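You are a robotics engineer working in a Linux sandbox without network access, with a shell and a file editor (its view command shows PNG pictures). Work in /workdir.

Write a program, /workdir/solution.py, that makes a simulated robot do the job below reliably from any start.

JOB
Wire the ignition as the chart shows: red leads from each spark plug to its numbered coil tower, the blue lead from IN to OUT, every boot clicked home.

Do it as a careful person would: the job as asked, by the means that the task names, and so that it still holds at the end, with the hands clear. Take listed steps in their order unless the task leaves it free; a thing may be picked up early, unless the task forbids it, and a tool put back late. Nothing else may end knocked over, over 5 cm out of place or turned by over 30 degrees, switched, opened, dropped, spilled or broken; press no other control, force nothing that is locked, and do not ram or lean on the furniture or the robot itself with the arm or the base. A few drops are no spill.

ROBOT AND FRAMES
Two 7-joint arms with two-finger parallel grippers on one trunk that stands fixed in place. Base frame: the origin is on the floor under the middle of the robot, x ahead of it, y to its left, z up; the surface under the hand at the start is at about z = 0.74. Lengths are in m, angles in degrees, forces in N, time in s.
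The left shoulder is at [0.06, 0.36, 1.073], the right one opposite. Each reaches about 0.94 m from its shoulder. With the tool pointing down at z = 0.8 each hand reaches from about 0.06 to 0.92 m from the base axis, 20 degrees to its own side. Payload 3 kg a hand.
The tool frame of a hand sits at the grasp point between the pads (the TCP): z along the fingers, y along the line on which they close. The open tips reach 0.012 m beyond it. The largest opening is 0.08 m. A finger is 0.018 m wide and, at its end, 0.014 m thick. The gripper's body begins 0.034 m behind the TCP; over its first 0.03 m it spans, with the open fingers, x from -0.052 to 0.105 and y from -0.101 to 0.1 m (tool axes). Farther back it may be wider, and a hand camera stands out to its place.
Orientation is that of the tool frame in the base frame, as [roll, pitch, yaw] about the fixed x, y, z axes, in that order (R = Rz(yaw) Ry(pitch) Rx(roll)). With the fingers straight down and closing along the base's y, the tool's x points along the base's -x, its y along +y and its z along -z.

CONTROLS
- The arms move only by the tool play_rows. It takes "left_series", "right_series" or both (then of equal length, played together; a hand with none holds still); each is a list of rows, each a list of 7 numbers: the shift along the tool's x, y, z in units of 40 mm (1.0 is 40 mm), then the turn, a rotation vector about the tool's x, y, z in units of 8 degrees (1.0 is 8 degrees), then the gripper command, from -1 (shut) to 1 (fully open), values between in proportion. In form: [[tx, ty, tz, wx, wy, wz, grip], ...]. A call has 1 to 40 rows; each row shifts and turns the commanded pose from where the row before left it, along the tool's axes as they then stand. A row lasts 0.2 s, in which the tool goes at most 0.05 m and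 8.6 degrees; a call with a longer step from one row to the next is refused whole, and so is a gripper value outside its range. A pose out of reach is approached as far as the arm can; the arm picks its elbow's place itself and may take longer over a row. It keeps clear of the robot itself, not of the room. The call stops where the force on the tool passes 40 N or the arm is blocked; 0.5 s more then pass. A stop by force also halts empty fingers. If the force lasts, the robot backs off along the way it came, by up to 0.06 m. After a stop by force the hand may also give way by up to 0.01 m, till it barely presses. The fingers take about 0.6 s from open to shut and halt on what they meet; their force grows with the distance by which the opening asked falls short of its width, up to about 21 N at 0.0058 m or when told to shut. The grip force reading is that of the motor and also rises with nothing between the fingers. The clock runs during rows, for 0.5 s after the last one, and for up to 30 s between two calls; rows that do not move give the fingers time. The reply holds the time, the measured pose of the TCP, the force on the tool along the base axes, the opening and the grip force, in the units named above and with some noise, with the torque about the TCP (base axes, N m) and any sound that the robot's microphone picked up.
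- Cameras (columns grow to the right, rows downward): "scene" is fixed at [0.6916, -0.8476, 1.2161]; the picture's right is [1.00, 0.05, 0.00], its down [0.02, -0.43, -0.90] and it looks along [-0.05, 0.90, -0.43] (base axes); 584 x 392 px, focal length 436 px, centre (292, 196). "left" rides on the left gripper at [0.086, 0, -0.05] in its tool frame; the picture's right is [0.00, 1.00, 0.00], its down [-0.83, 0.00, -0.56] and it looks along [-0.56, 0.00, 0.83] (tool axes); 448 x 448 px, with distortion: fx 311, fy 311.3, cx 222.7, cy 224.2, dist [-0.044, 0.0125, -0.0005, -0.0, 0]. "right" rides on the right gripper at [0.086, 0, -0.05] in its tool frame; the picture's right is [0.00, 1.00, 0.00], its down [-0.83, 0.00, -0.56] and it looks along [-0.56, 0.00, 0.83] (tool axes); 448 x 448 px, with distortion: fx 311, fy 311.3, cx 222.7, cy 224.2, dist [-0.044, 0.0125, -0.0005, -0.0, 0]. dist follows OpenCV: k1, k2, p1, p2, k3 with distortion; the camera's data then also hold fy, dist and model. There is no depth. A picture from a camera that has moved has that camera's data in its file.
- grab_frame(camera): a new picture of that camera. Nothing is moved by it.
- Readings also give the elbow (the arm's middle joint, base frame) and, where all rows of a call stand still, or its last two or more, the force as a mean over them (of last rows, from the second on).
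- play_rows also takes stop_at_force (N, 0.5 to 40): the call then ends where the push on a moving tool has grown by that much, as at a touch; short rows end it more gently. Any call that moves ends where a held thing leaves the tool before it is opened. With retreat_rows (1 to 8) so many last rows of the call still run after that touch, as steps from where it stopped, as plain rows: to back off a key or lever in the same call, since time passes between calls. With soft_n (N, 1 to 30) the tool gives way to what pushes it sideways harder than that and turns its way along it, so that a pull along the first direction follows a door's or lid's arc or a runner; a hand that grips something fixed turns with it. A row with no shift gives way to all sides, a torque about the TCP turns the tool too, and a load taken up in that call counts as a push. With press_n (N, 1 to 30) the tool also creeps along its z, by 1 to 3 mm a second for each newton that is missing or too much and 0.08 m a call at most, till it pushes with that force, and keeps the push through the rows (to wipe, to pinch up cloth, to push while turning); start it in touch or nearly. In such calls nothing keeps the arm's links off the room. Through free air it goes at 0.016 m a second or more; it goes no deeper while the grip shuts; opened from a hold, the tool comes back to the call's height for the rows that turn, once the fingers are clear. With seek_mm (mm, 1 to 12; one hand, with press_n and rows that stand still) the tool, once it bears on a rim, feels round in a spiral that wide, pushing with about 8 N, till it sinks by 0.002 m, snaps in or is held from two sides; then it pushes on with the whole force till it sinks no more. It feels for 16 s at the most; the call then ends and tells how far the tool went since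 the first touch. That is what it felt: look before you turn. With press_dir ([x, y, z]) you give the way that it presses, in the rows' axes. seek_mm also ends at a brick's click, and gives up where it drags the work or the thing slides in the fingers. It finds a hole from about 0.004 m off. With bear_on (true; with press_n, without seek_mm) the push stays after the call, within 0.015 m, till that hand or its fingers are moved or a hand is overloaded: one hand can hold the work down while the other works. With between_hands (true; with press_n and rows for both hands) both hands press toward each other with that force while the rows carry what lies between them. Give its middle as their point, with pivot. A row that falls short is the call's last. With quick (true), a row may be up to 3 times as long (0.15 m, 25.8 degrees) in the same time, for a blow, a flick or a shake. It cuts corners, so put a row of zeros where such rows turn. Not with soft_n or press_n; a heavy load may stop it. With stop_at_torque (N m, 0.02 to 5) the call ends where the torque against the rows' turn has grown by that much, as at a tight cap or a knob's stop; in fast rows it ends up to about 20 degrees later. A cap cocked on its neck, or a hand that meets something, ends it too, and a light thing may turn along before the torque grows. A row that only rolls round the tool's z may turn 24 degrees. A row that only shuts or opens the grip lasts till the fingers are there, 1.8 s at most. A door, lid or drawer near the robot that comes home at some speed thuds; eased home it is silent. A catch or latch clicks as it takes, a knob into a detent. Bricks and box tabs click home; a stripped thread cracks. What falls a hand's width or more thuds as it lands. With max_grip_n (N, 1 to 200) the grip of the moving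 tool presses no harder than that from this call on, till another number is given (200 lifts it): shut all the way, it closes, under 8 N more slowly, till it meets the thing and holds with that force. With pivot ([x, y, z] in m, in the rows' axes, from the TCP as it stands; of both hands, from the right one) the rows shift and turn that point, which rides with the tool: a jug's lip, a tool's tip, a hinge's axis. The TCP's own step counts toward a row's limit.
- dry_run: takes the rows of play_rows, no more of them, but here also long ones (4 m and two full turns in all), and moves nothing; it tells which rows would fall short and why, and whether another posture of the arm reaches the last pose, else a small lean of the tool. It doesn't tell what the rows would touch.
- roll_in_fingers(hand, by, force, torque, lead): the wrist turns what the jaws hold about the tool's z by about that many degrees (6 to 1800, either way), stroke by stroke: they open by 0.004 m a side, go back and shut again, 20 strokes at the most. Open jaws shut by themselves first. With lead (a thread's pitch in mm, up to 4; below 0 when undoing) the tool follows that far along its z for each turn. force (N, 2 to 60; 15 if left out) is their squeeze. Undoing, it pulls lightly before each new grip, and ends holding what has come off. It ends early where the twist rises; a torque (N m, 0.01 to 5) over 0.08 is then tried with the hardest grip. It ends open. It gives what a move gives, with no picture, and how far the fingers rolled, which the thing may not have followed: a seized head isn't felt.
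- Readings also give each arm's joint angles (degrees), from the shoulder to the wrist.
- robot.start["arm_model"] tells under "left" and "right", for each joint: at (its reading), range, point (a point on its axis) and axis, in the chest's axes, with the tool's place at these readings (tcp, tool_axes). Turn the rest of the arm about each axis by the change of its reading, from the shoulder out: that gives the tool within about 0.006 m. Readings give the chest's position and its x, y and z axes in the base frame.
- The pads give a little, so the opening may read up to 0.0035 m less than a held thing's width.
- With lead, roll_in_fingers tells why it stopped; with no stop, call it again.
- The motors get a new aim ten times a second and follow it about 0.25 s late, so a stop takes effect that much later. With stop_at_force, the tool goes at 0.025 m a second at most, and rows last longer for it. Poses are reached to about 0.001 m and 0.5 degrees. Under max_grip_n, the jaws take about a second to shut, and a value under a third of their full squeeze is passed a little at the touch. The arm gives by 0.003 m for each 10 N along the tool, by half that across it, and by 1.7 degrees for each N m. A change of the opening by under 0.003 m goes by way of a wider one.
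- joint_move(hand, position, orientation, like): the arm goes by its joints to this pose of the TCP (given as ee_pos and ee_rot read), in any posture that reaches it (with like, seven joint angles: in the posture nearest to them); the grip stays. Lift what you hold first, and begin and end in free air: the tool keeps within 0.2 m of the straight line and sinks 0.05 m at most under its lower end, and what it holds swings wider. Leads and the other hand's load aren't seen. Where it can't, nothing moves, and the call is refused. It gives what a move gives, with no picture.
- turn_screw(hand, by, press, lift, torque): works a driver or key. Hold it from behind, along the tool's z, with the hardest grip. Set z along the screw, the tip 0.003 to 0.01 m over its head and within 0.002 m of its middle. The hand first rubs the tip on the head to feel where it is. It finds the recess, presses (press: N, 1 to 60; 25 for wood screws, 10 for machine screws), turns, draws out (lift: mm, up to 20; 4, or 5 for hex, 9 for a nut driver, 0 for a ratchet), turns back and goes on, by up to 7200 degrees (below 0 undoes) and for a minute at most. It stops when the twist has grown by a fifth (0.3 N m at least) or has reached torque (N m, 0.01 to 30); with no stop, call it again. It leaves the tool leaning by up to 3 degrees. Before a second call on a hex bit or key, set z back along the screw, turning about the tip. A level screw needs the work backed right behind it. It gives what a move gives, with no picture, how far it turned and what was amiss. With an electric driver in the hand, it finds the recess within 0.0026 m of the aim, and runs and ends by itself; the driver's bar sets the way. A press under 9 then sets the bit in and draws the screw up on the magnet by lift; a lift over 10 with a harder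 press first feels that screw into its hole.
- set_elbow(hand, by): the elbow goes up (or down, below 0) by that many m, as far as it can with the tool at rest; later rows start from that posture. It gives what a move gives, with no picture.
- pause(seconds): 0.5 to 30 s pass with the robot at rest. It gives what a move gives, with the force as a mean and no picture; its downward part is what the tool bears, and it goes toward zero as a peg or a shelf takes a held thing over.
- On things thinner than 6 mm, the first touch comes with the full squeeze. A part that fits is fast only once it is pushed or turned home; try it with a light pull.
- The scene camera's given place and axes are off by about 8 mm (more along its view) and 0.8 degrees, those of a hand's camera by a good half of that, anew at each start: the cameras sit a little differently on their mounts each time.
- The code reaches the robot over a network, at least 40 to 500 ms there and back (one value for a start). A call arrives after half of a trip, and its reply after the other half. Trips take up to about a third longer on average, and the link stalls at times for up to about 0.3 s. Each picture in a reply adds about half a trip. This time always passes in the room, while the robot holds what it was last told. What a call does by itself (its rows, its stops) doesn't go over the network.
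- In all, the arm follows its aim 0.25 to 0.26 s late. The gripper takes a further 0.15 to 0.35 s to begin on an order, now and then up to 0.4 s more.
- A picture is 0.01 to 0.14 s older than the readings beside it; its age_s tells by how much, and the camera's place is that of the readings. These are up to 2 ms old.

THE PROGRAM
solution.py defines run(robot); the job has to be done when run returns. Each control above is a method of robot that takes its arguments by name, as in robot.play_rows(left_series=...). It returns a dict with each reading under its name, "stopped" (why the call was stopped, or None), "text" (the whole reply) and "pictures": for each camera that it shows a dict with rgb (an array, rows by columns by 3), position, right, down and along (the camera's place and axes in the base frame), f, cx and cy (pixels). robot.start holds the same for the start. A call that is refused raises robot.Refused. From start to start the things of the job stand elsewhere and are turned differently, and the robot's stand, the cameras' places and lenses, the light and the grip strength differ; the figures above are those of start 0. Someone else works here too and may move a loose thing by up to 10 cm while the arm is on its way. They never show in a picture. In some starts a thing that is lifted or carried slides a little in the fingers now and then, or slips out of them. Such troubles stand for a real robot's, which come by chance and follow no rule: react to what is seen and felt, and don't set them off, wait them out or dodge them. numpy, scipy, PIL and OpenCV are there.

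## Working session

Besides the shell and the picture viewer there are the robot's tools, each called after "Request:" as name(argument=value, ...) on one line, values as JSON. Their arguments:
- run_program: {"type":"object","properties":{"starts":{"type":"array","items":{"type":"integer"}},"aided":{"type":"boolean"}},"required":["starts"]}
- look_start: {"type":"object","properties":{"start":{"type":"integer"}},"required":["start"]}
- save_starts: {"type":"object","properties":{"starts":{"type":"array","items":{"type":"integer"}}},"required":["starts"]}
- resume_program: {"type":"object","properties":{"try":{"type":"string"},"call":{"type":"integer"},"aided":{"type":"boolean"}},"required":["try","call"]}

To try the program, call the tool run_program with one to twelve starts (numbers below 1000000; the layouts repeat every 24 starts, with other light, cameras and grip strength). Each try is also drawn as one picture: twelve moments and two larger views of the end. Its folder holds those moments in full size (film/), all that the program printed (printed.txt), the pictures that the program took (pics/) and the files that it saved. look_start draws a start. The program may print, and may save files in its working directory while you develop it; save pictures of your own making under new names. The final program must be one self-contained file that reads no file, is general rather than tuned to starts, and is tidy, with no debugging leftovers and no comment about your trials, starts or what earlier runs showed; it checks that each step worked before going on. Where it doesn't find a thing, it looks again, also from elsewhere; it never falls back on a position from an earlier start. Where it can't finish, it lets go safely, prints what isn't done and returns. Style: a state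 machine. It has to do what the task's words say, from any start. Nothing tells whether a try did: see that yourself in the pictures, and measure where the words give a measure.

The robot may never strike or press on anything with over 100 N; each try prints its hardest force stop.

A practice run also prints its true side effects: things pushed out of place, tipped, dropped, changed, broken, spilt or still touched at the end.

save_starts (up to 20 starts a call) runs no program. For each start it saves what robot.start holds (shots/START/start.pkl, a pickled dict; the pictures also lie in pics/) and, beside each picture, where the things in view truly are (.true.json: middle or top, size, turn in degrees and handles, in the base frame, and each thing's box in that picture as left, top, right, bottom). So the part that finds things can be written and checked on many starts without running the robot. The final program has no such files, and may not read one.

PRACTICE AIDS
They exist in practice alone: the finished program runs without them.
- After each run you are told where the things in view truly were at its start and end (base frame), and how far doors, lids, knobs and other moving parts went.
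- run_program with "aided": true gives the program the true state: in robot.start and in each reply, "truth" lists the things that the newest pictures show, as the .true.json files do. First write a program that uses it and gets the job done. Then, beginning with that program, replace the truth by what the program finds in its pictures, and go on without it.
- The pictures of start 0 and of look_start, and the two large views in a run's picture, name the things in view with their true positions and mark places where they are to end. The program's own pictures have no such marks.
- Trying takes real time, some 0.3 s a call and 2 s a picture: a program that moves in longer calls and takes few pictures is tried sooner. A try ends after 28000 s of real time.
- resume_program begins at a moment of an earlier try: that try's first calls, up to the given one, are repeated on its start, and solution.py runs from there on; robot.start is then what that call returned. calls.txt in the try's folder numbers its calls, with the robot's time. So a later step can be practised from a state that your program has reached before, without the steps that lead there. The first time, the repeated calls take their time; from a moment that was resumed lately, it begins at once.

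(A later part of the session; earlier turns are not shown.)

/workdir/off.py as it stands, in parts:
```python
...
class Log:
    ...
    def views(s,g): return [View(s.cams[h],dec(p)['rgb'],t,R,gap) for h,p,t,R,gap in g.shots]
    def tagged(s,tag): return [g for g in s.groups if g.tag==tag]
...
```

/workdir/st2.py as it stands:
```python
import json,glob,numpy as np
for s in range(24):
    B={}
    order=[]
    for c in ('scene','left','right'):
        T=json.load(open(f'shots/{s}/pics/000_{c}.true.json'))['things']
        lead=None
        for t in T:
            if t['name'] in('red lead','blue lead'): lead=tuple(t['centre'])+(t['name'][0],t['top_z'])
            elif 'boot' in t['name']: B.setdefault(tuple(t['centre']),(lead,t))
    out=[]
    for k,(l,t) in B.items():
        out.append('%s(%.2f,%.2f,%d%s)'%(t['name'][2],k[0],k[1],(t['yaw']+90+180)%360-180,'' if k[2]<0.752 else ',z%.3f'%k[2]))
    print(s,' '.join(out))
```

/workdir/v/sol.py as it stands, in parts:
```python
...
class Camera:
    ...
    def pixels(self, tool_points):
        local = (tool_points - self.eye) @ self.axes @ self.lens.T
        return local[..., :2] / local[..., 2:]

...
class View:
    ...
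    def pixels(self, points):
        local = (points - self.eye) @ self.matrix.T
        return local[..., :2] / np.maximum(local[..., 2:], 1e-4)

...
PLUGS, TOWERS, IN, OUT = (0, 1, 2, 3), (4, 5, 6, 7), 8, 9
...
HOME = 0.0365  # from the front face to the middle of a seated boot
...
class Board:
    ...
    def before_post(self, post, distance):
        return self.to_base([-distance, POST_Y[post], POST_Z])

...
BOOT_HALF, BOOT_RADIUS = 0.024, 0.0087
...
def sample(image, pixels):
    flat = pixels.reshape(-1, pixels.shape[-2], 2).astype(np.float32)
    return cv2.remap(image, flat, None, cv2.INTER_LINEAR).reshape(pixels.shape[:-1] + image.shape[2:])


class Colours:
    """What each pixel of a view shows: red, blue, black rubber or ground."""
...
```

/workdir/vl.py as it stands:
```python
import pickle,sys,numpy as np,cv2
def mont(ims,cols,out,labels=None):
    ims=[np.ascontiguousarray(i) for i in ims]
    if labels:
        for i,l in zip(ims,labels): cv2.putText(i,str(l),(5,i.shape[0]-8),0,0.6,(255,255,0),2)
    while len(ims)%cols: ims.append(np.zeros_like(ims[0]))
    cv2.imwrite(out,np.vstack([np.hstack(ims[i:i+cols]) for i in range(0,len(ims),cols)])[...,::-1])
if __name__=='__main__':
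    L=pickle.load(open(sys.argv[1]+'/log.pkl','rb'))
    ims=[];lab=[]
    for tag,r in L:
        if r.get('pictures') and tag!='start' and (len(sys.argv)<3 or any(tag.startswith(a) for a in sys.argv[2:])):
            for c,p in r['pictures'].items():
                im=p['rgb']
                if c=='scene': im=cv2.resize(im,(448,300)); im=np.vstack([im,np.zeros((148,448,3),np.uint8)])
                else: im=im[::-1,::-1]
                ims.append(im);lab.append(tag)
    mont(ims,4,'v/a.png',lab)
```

View /workdir/v/b.png

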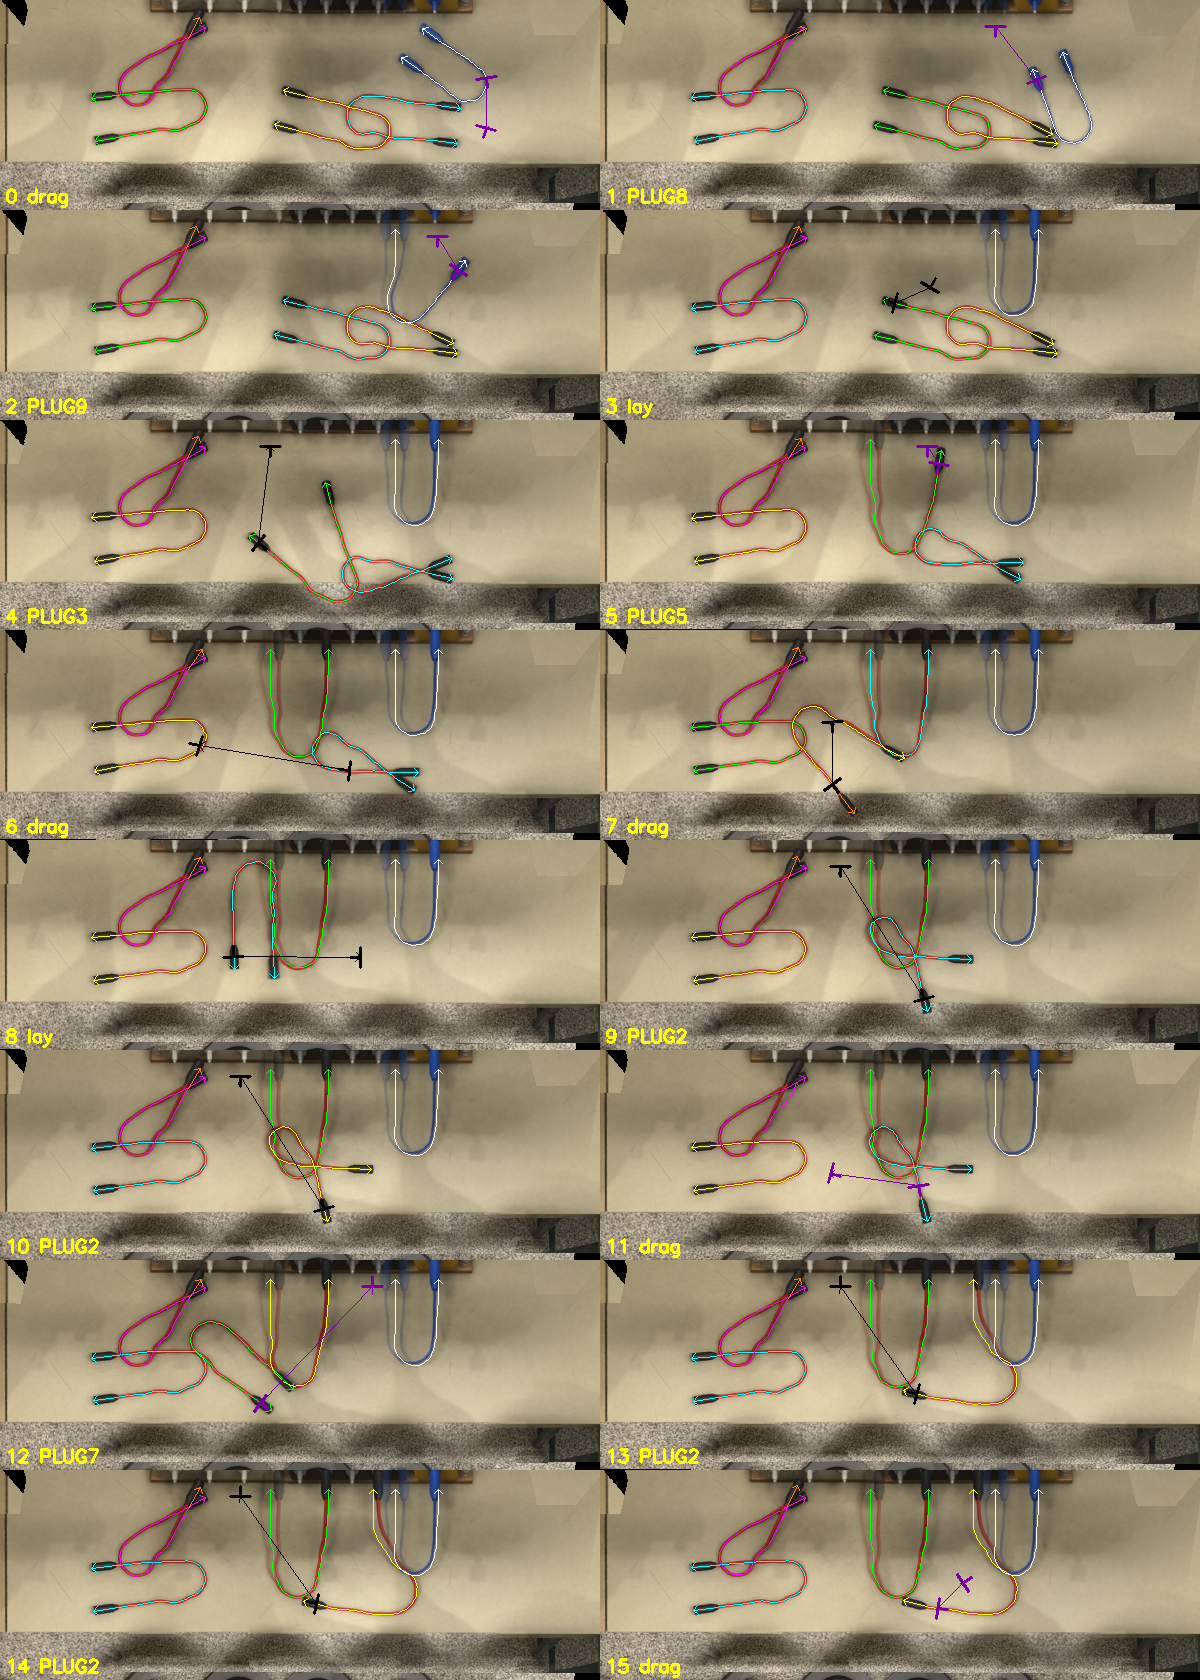

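View /workdir/v/a.png

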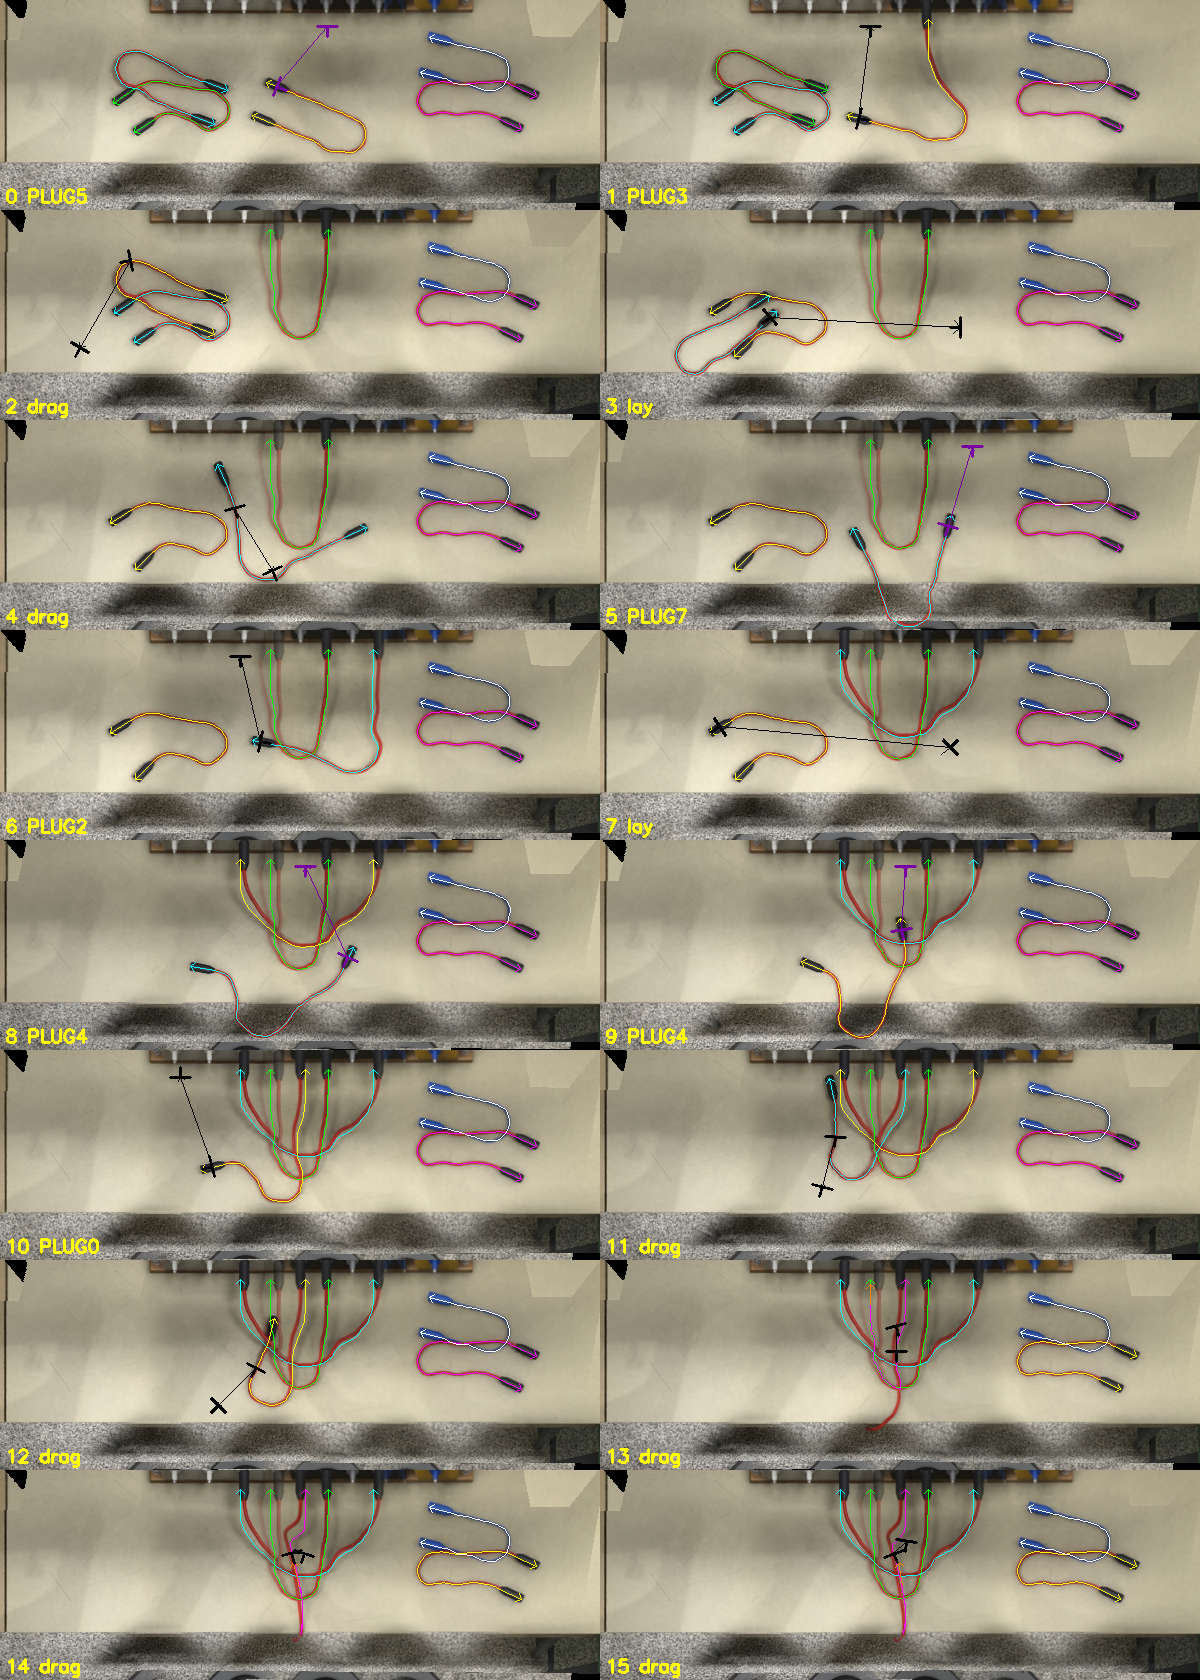

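```bash
cd /workdir && cat > t_held.py <<'EOF'
from off import *
ims=[];lab=[]
for run in ('008_start15','008_start4','008_start8','008_start0'):
    L=Log(run)
    for g in L.tagged('held'):
        if g.data[0] in('carried','rim'):
            v=L.views(g)[0]; c=v.camera.pixels(np.array([0,0,0.006])).astype(int)
            im=v.rgb[c[1]-90:c[1]+90,c[0]-75:c[0]+75][::-1,::-1]
            ims.append(cv2.resize((255*(im/255)**0.6).astype(np.uint8),None,fx=1.4,fy=1.4)); lab.append(run[9:]+' '+g.data[0][:3]+str(g.call))
mont(ims,7,'v/a.png',lab); print(len(ims))
EOF
python t_held.py; grep -h -A3 -E '^  pre' runs/008_start4/printed.txt | head -40
```

```text
  pre [-1.1 -2.6  0.7 -0.   0.   0.1]
  in 0.6 [-1.7  3.2 -2.8]
  push -1.3 [-2.6  1.5 -0.3] ['snap']
    pushed true-held [-1.4  0.1 -0.2] 0
--
  pre [ 0.6  3.  -1.7 -0.2 -0.2  0.2]
  in 6.2 [ 1.8 -3.  -0.2]
  push -3.3 [-20.4   1.5   3.7] ['snap']
    pushed true-held [-3.4 -0.2  0.7] 0
--
  pre [ 2.3 -1.1  1.1 -0.1  0.6  0.1]
  in -1.7 [-1.5  1.5 -4.3]
  push -3.4 [-2.6  0.9 -5. ] ['snap']
    pushed true-held [-3.7 -0.1 -0.2] 0
--
  pre [-0.6  0.2  1.2  0.4  0.  -0.2]
  in 0.9 [ 0.8 -1.7 -0.8]
  push -0.8 [-0.2  0.3 -1.3] ['snap']
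    pushed true-held [-0.8 -0.1  0.2] 0
--
  pre [ 4.7  0.8  4.1 -0.3  0.5 -0.1]
  in 14.7 [-0.2 -1.1 -2.7]
    rim true-held [-2.5  0.   0.5] 1
rim
--
  pre [-0.6 -0.4  0.5 -0.3  0.2  0. ]
  in 1.4 [-0.5  2.2 -1.1]
  push -2.8 [-18.8   0.7   0.6] ['snap']
    pushed true-held [-3.2  0.1  1.5] 0
--
  pre [ 0.   0.3 -1.8  0.1 -0.1 -0.3]
  in 11.8 [-1.3 -0.9 -0.1]
    rim true-held [-0.2 -0.2 -0.5] 1
rimTraceback (most recent call last):
  File "/workdir/t_held.py", line 10, in <module>
    mont(ims,7,'v/a.png',lab); print(len(ims))
    ~~~~^^^^^^^^^^^^^^^^^^^^^
  File "/workdir/vl.py", line 7, in mont
    cv2.imwrite(out,np.vstack([np.hstack(ims[i:i+cols]) for i in range(0,len(ims),cols)])[...,::-1])
                               ~~~~~~~~~^^^^^^^^^^^^^^^
    return _nx.concatenate(arrs, 1, dtype=dtype, casting=casting)
           ~~~~~~~~~~~~~~~^^^^^^^^^^^^^^^^^^^^^^^^^^^^^^^^^^^^^^^
ValueError: all the input array dimensions except for the concatenation axis must match exactly, but along dimension 0, the array at index 0 has size 248 and the array at index 1 has size 252
```

View /workdir/v/a.png

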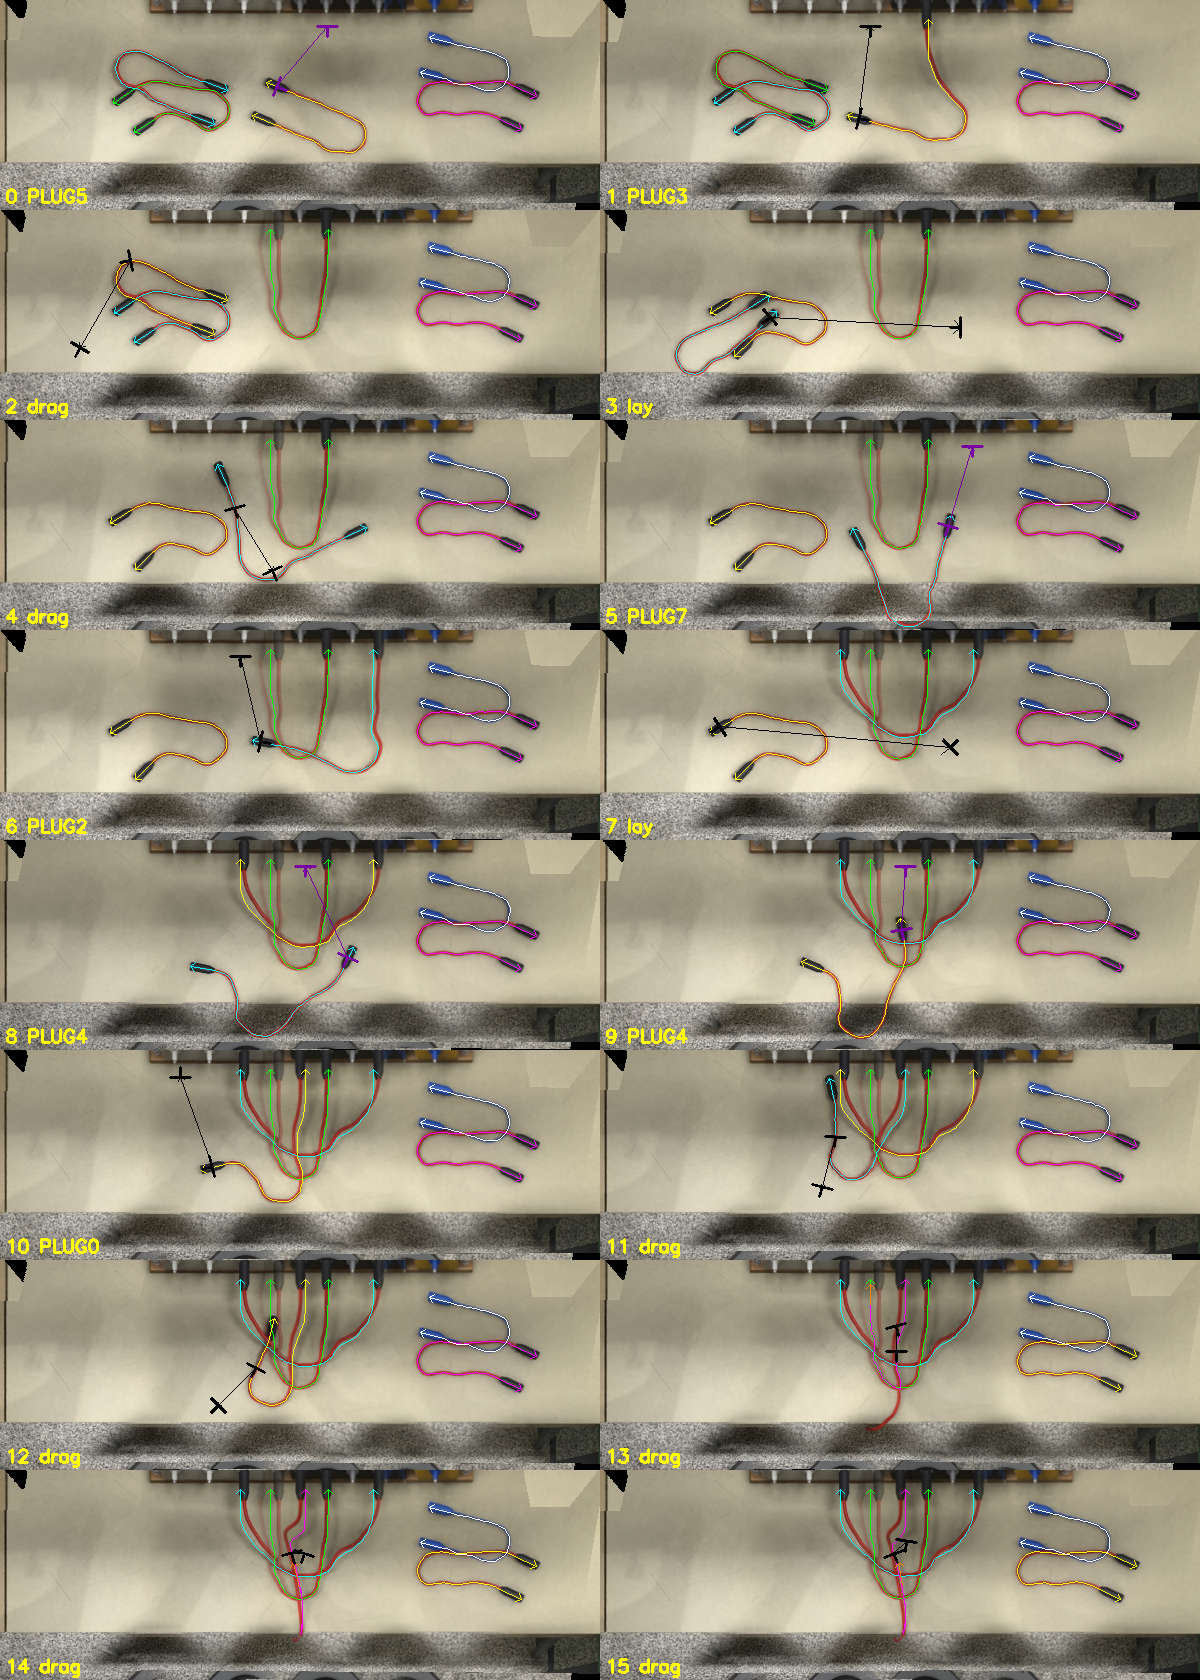

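```bash
cd /workdir && sed -i 's/im=v.rgb\[c\[1\]-90:c\[1\]+90,c\[0\]-75:c\[0\]+75\]/im=cv2.getRectSubPix(v.rgb,(150,170),(float(c[0]),float(c[1]-10)))/' t_held.py && python t_held.py
```

```text
23
```

View /workdir/v/a.png

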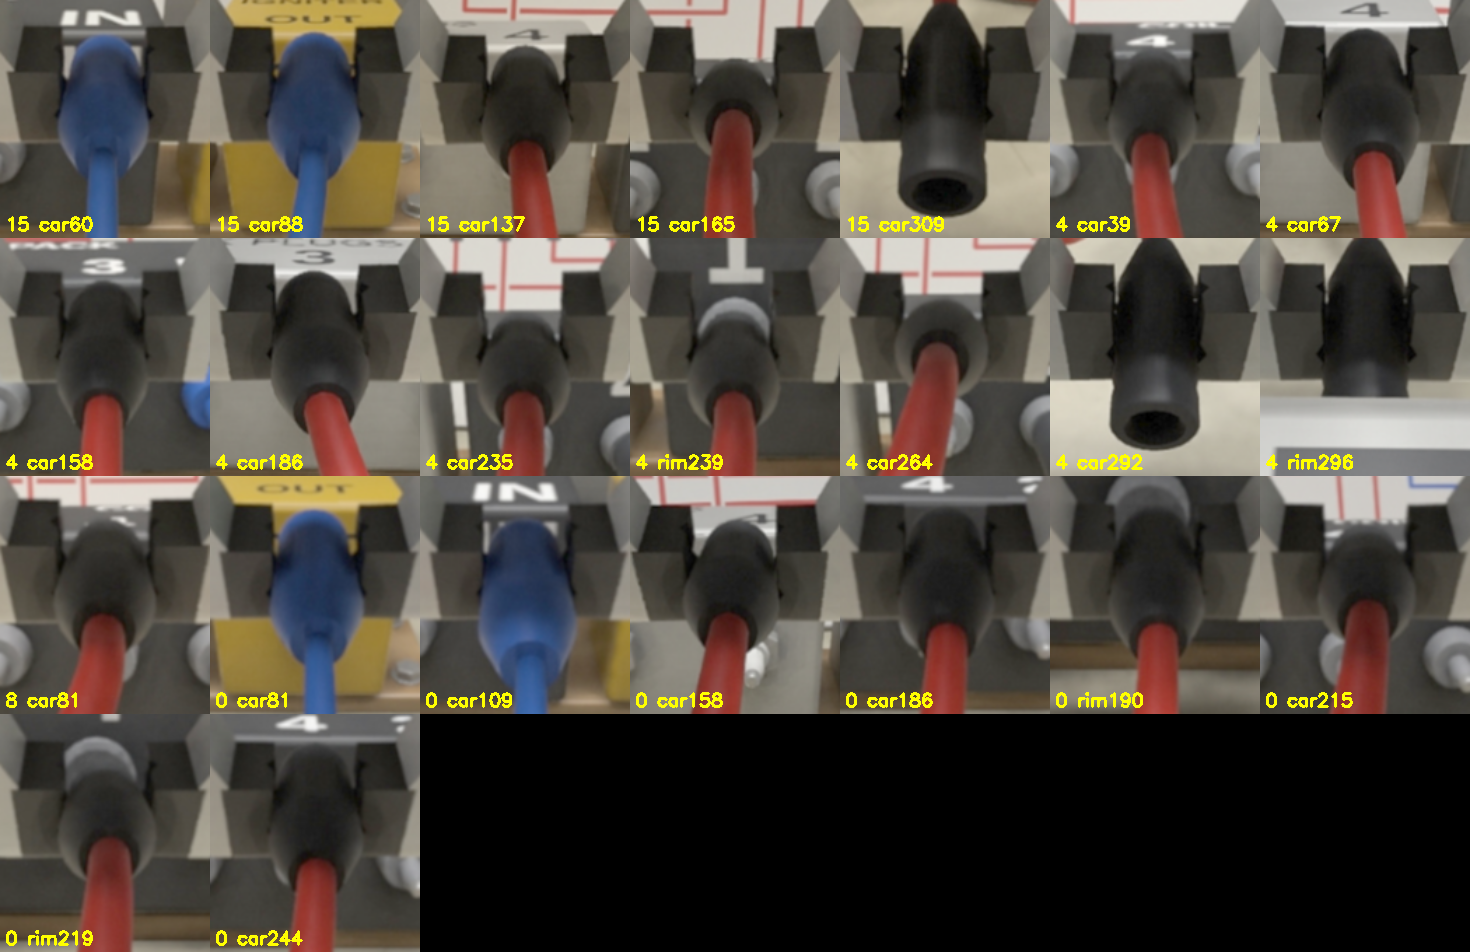

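```bash
cd /workdir && cat > t_seen.py <<'EOF'
from off import *
def cover(board,shots,post):
    stub=np.array([board.before_post(post,HOME+BOOT_HALF+d) for d in (0.005,0.008,0.011)])
    c='blue' if post>=IN else 'red'
    a=sum(sample(s.cable[c],s.view.pixels(stub)).sum() for s in shots); b=sum(sample(s.valid,s.view.pixels(stub)).sum() for s in shots)
    return a/b
for run in ('008_start15','008_start4','008_start8','008_start0'):
    L=Log(run); on=[];off=[]
    for g in L.tagged('survey')[:14]:
        shots=[Colours(v,L.board) for v in L.views(g)]
        for p in range(10): (on if p in g.data else off).append(round(float(cover(L.board,shots,p)),2))
    print(run,sorted(on)[:12],sorted(off)[-6:])
EOF
python t_seen.py; python st2.py | tail -30 | cut -c1-220
```

```text
008_start15 [0.92, 0.94, 0.94, 0.95, 0.95, 0.95, 0.95, 0.96, 0.97, 0.97, 0.97, 0.97] [0.0, 0.0, 0.0, 0.0, 0.0, 0.32]
008_start4 [0.97, 0.97, 0.98, 0.98, 0.98, 0.99, 0.99, 1.0, 1.0, 1.0, 1.0, 1.0] [0.17, 0.17, 0.17, 0.18, 0.18, 0.19]
008_start8 [0.0, 0.0, 1.0] [0.0, 0.0, 0.0, 0.0, 0.0, 0.0]
008_start0 [0.89, 0.89, 0.91, 0.91, 0.92, 0.92, 0.92, 0.93, 0.93, 0.93, 0.94, 0.94] [0.0, 0.0, 0.0, 0.0, 0.12, 0.18]
0 a(0.58,0.35,101) a(0.67,0.35,93) a(0.58,0.01,64) a(0.64,-0.03,65) a(0.65,-0.38,-81) a(0.72,-0.37,-81) a(0.68,0.06,-68) a(0.75,0.08,-67) u(0.71,-0.28,100) u(0.78,-0.26,100)
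1 a(0.67,0.25,100) a(0.74,0.26,101) a(0.69,-0.08,96) a(0.76,-0.07,96) a(0.58,-0.31,-88) a(0.65,-0.30,-88) a(0.71,0.18,-110) a(0.78,0.16,-110) u(0.70,-0.34,103) u(0.77,-0.32,103)
2 a(0.57,0.37,95) a(0.65,0.37,95) a(0.66,0.04,113) a(0.72,0.06,113) a(0.57,-0.36,-108) a(0.64,-0.38,-108) a(0.62,0.21,-99) a(0.69,0.20,-99) u(0.71,-0.20,85) u(0.78,-0.20,85)
3 a(0.65,0.31,83) a(0.72,0.30,83) a(0.58,-0.02,91) a(0.65,-0.02,91) a(0.60,-0.40,-91) a(0.68,-0.40,-89) a(0.68,0.23,-106) a(0.74,0.21,-106) u(0.70,-0.15,93) u(0.77,-0.14,93)
4 a(0.60,0.33,125) a(0.66,0.37,125) a(0.61,0.09,67) a(0.68,0.06,67) a(0.60,-0.40,-115) a(0.67,-0.43,-115) a(0.61,0.21,-111) a(0.68,0.18,-111) u(0.70,-0.25,76) u(0.77,-0.27,76)
5 a(0.57,0.29,62) a(0.63,0.26,62) a(0.57,0.07,70) a(0.64,0.05,70) a(0.58,-0.36,-116) a(0.64,-0.39,-116) a(0.68,0.27,-88) a(0.75,0.28,-88) u(0.68,-0.11,55) u(0.74,-0.14,53)
6 a(0.59,0.31,103) a(0.66,0.33,103) a(0.57,-0.00,119) a(0.64,0.03,119) a(0.65,-0.49,-83) a(0.72,-0.48,-84) a(0.69,0.16,-94) a(0.76,0.15,-94) u(0.69,-0.34,99) u(0.76,-0.33,99)
7 a(0.66,0.33,67) a(0.73,0.30,66) a(0.66,-0.02,81) a(0.73,-0.03,82) a(0.58,-0.30,-79) a(0.65,-0.28,-79) a(0.63,0.22,-85) a(0.70,0.23,-85) u(0.71,-0.23,101) u(0.78,-0.22,101)
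8 a(0.59,0.36,107) a(0.66,0.39,107) a(0.66,-0.03,124) a(0.72,0.01,123) a(0.58,-0.30,-117) a(0.64,-0.33,-117) a(0.69,0.18,-86) a(0.76,0.18,-86) u(0.68,-0.17,78) u(0.75,-0.19,78)
9 a(0.58,0.37,100) a(0.65,0.38,99) a(0.66,0.13,82) a(0.73,0.12,82) a(0.63,-0.42,-109) a(0.70,-0.45,-110) a(0.71,0.26,-100) a(0.77,0.24,-105) u(0.68,-0.13,101) u(0.75,-0.11,101)
10 a(0.57,0.30,90) a(0.64,0.30,90) a(0.57,0.05,127) a(0.63,0.09,127) a(0.65,-0.33,-101) a(0.72,-0.34,-101) a(0.61,0.22,-96) a(0.68,0.22,-96) u(0.68,-0.16,66) u(0.74,-0.19,66)
11 a(0.57,0.25,113) a(0.64,0.28,113) a(0.56,0.03,88) a(0.63,0.03,88) a(0.60,-0.45,-95) a(0.68,-0.45,-95) a(0.73,0.07,-81) a(0.79,0.08,-86) u(0.70,-0.27,96) u(0.78,-0.26,96)
12 a(0.57,0.18,122) a(0.63,0.22,122) a(0.59,-0.03,119) a(0.64,0.01,124) a(0.57,-0.33,-104) a(0.64,-0.35,-106) a(0.69,0.23,-117) a(0.76,0.19,-117) u(0.69,-0.33,124) u(0.75,-0.29,124)
13 a(0.65,0.30,100) a(0.72,0.32,100) a(0.60,0.08,83) a(0.67,0.07,83) a(0.59,-0.42,-62) a(0.67,-0.38,-55) a(0.71,0.15,-82) a(0.79,0.16,-83) u(0.62,-0.22,94) u(0.68,-0.20,97)
14 a(0.58,0.29,90) a(0.65,0.29,90) a(0.69,-0.01,93) a(0.77,-0.01,93) a(0.58,-0.36,-91) a(0.65,-0.36,-91) a(0.71,0.06,-78) a(0.78,0.07,-78) u(0.60,-0.23,93) u(0.68,-0.23,93)
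15 a(0.57,0.35,100) a(0.66,0.36,96) a(0.60,-0.01,76) a(0.67,-0.02,76) a(0.57,-0.32,-96) a(0.64,-0.33,-97) a(0.79,0.18,-32,z0.766) a(0.79,0.18,-63) u(0.72,-0.26,55) u(0.78,-0.30,55)
16 a(0.58,0.27,91) a(0.65,0.27,91) a(0.65,-0.08,114) a(0.72,-0.05,114) a(0.56,-0.28,-102) a(0.63,-0.30,-102) a(0.70,0.16,-100) a(0.77,0.15,-100) u(0.70,-0.23,68) u(0.77,-0.25,68)
17 a(0.59,0.27,118) a(0.65,0.30,118) a(0.66,-0.00,114) a(0.72,0.03,113) a(0.55,-0.31,-89) a(0.62,-0.31,-89) a(0.68,0.21,-60) a(0.75,0.24,-60) u(0.71,-0.15,91) u(0.79,-0.15,92)
18 a(0.56,0.35,92) a(0.63,0.36,92) a(0.65,0.05,105) a(0.72,0.07,105) a(0.59,-0.33,-97) a(0.66,-0.34,-97) a(0.69,0.18,-65) a(0.75,0.21,-65) u(0.68,-0.20,59) u(0.74,-0.24,59)
19 a(0.60,0.43,70) a(0.67,0.41,70) a(0.63,0.07,64) a(0.70,0.04,64) a(0.57,-0.35,-54) a(0.63,-0.31,-54) a(0.70,0.19,-84) a(0.77,0.20,-84) u(0.69,-0.23,107) u(0.76,-0.21,107)
20 a(0.57,0.39,64) a(0.63,0.36,64) a(0.65,0.10,102) a(0.72,0.12,102) a(0.67,-0.44,-75) a(0.73,-0.43,-76) a(0.69,0.27,-83) a(0.76,0.27,-84) u(0.71,-0.15,72) u(0.77,-0.17,71)
21 a(0.57,0.33,77) a(0.64,0.32,77) a(0.64,0.03,119) a(0.70,0.06,118) a(0.59,-0.34,-81) a(0.66,-0.33,-82) a(0.71,0.13,-76) a(0.78,0.15,-76) u(0.68,-0.14,107) u(0.74,-0.12,107)
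22 a(0.59,0.32,59) a(0.65,0.29,59) a(0.66,0.09,77) a(0.73,0.08,77) a(0.62,-0.40,-102) a(0.69,-0.41,-104) a(0.70,0.22,-116) a(0.77,0.19,-116) u(0.69,-0.27,84) u(0.77,-0.27,79)
23 a(0.66,0.33,70) a(0.72,0.30,70) a(0.65,0.02,119) a(0.72,0.05,119) a(0.57,-0.40,-73) a(0.64,-0.38,-73) a(0.72,0.16,-100) a(0.79,0.14,-100) u(0.71,-0.28,70) u(0.78,-0.30,70)
```

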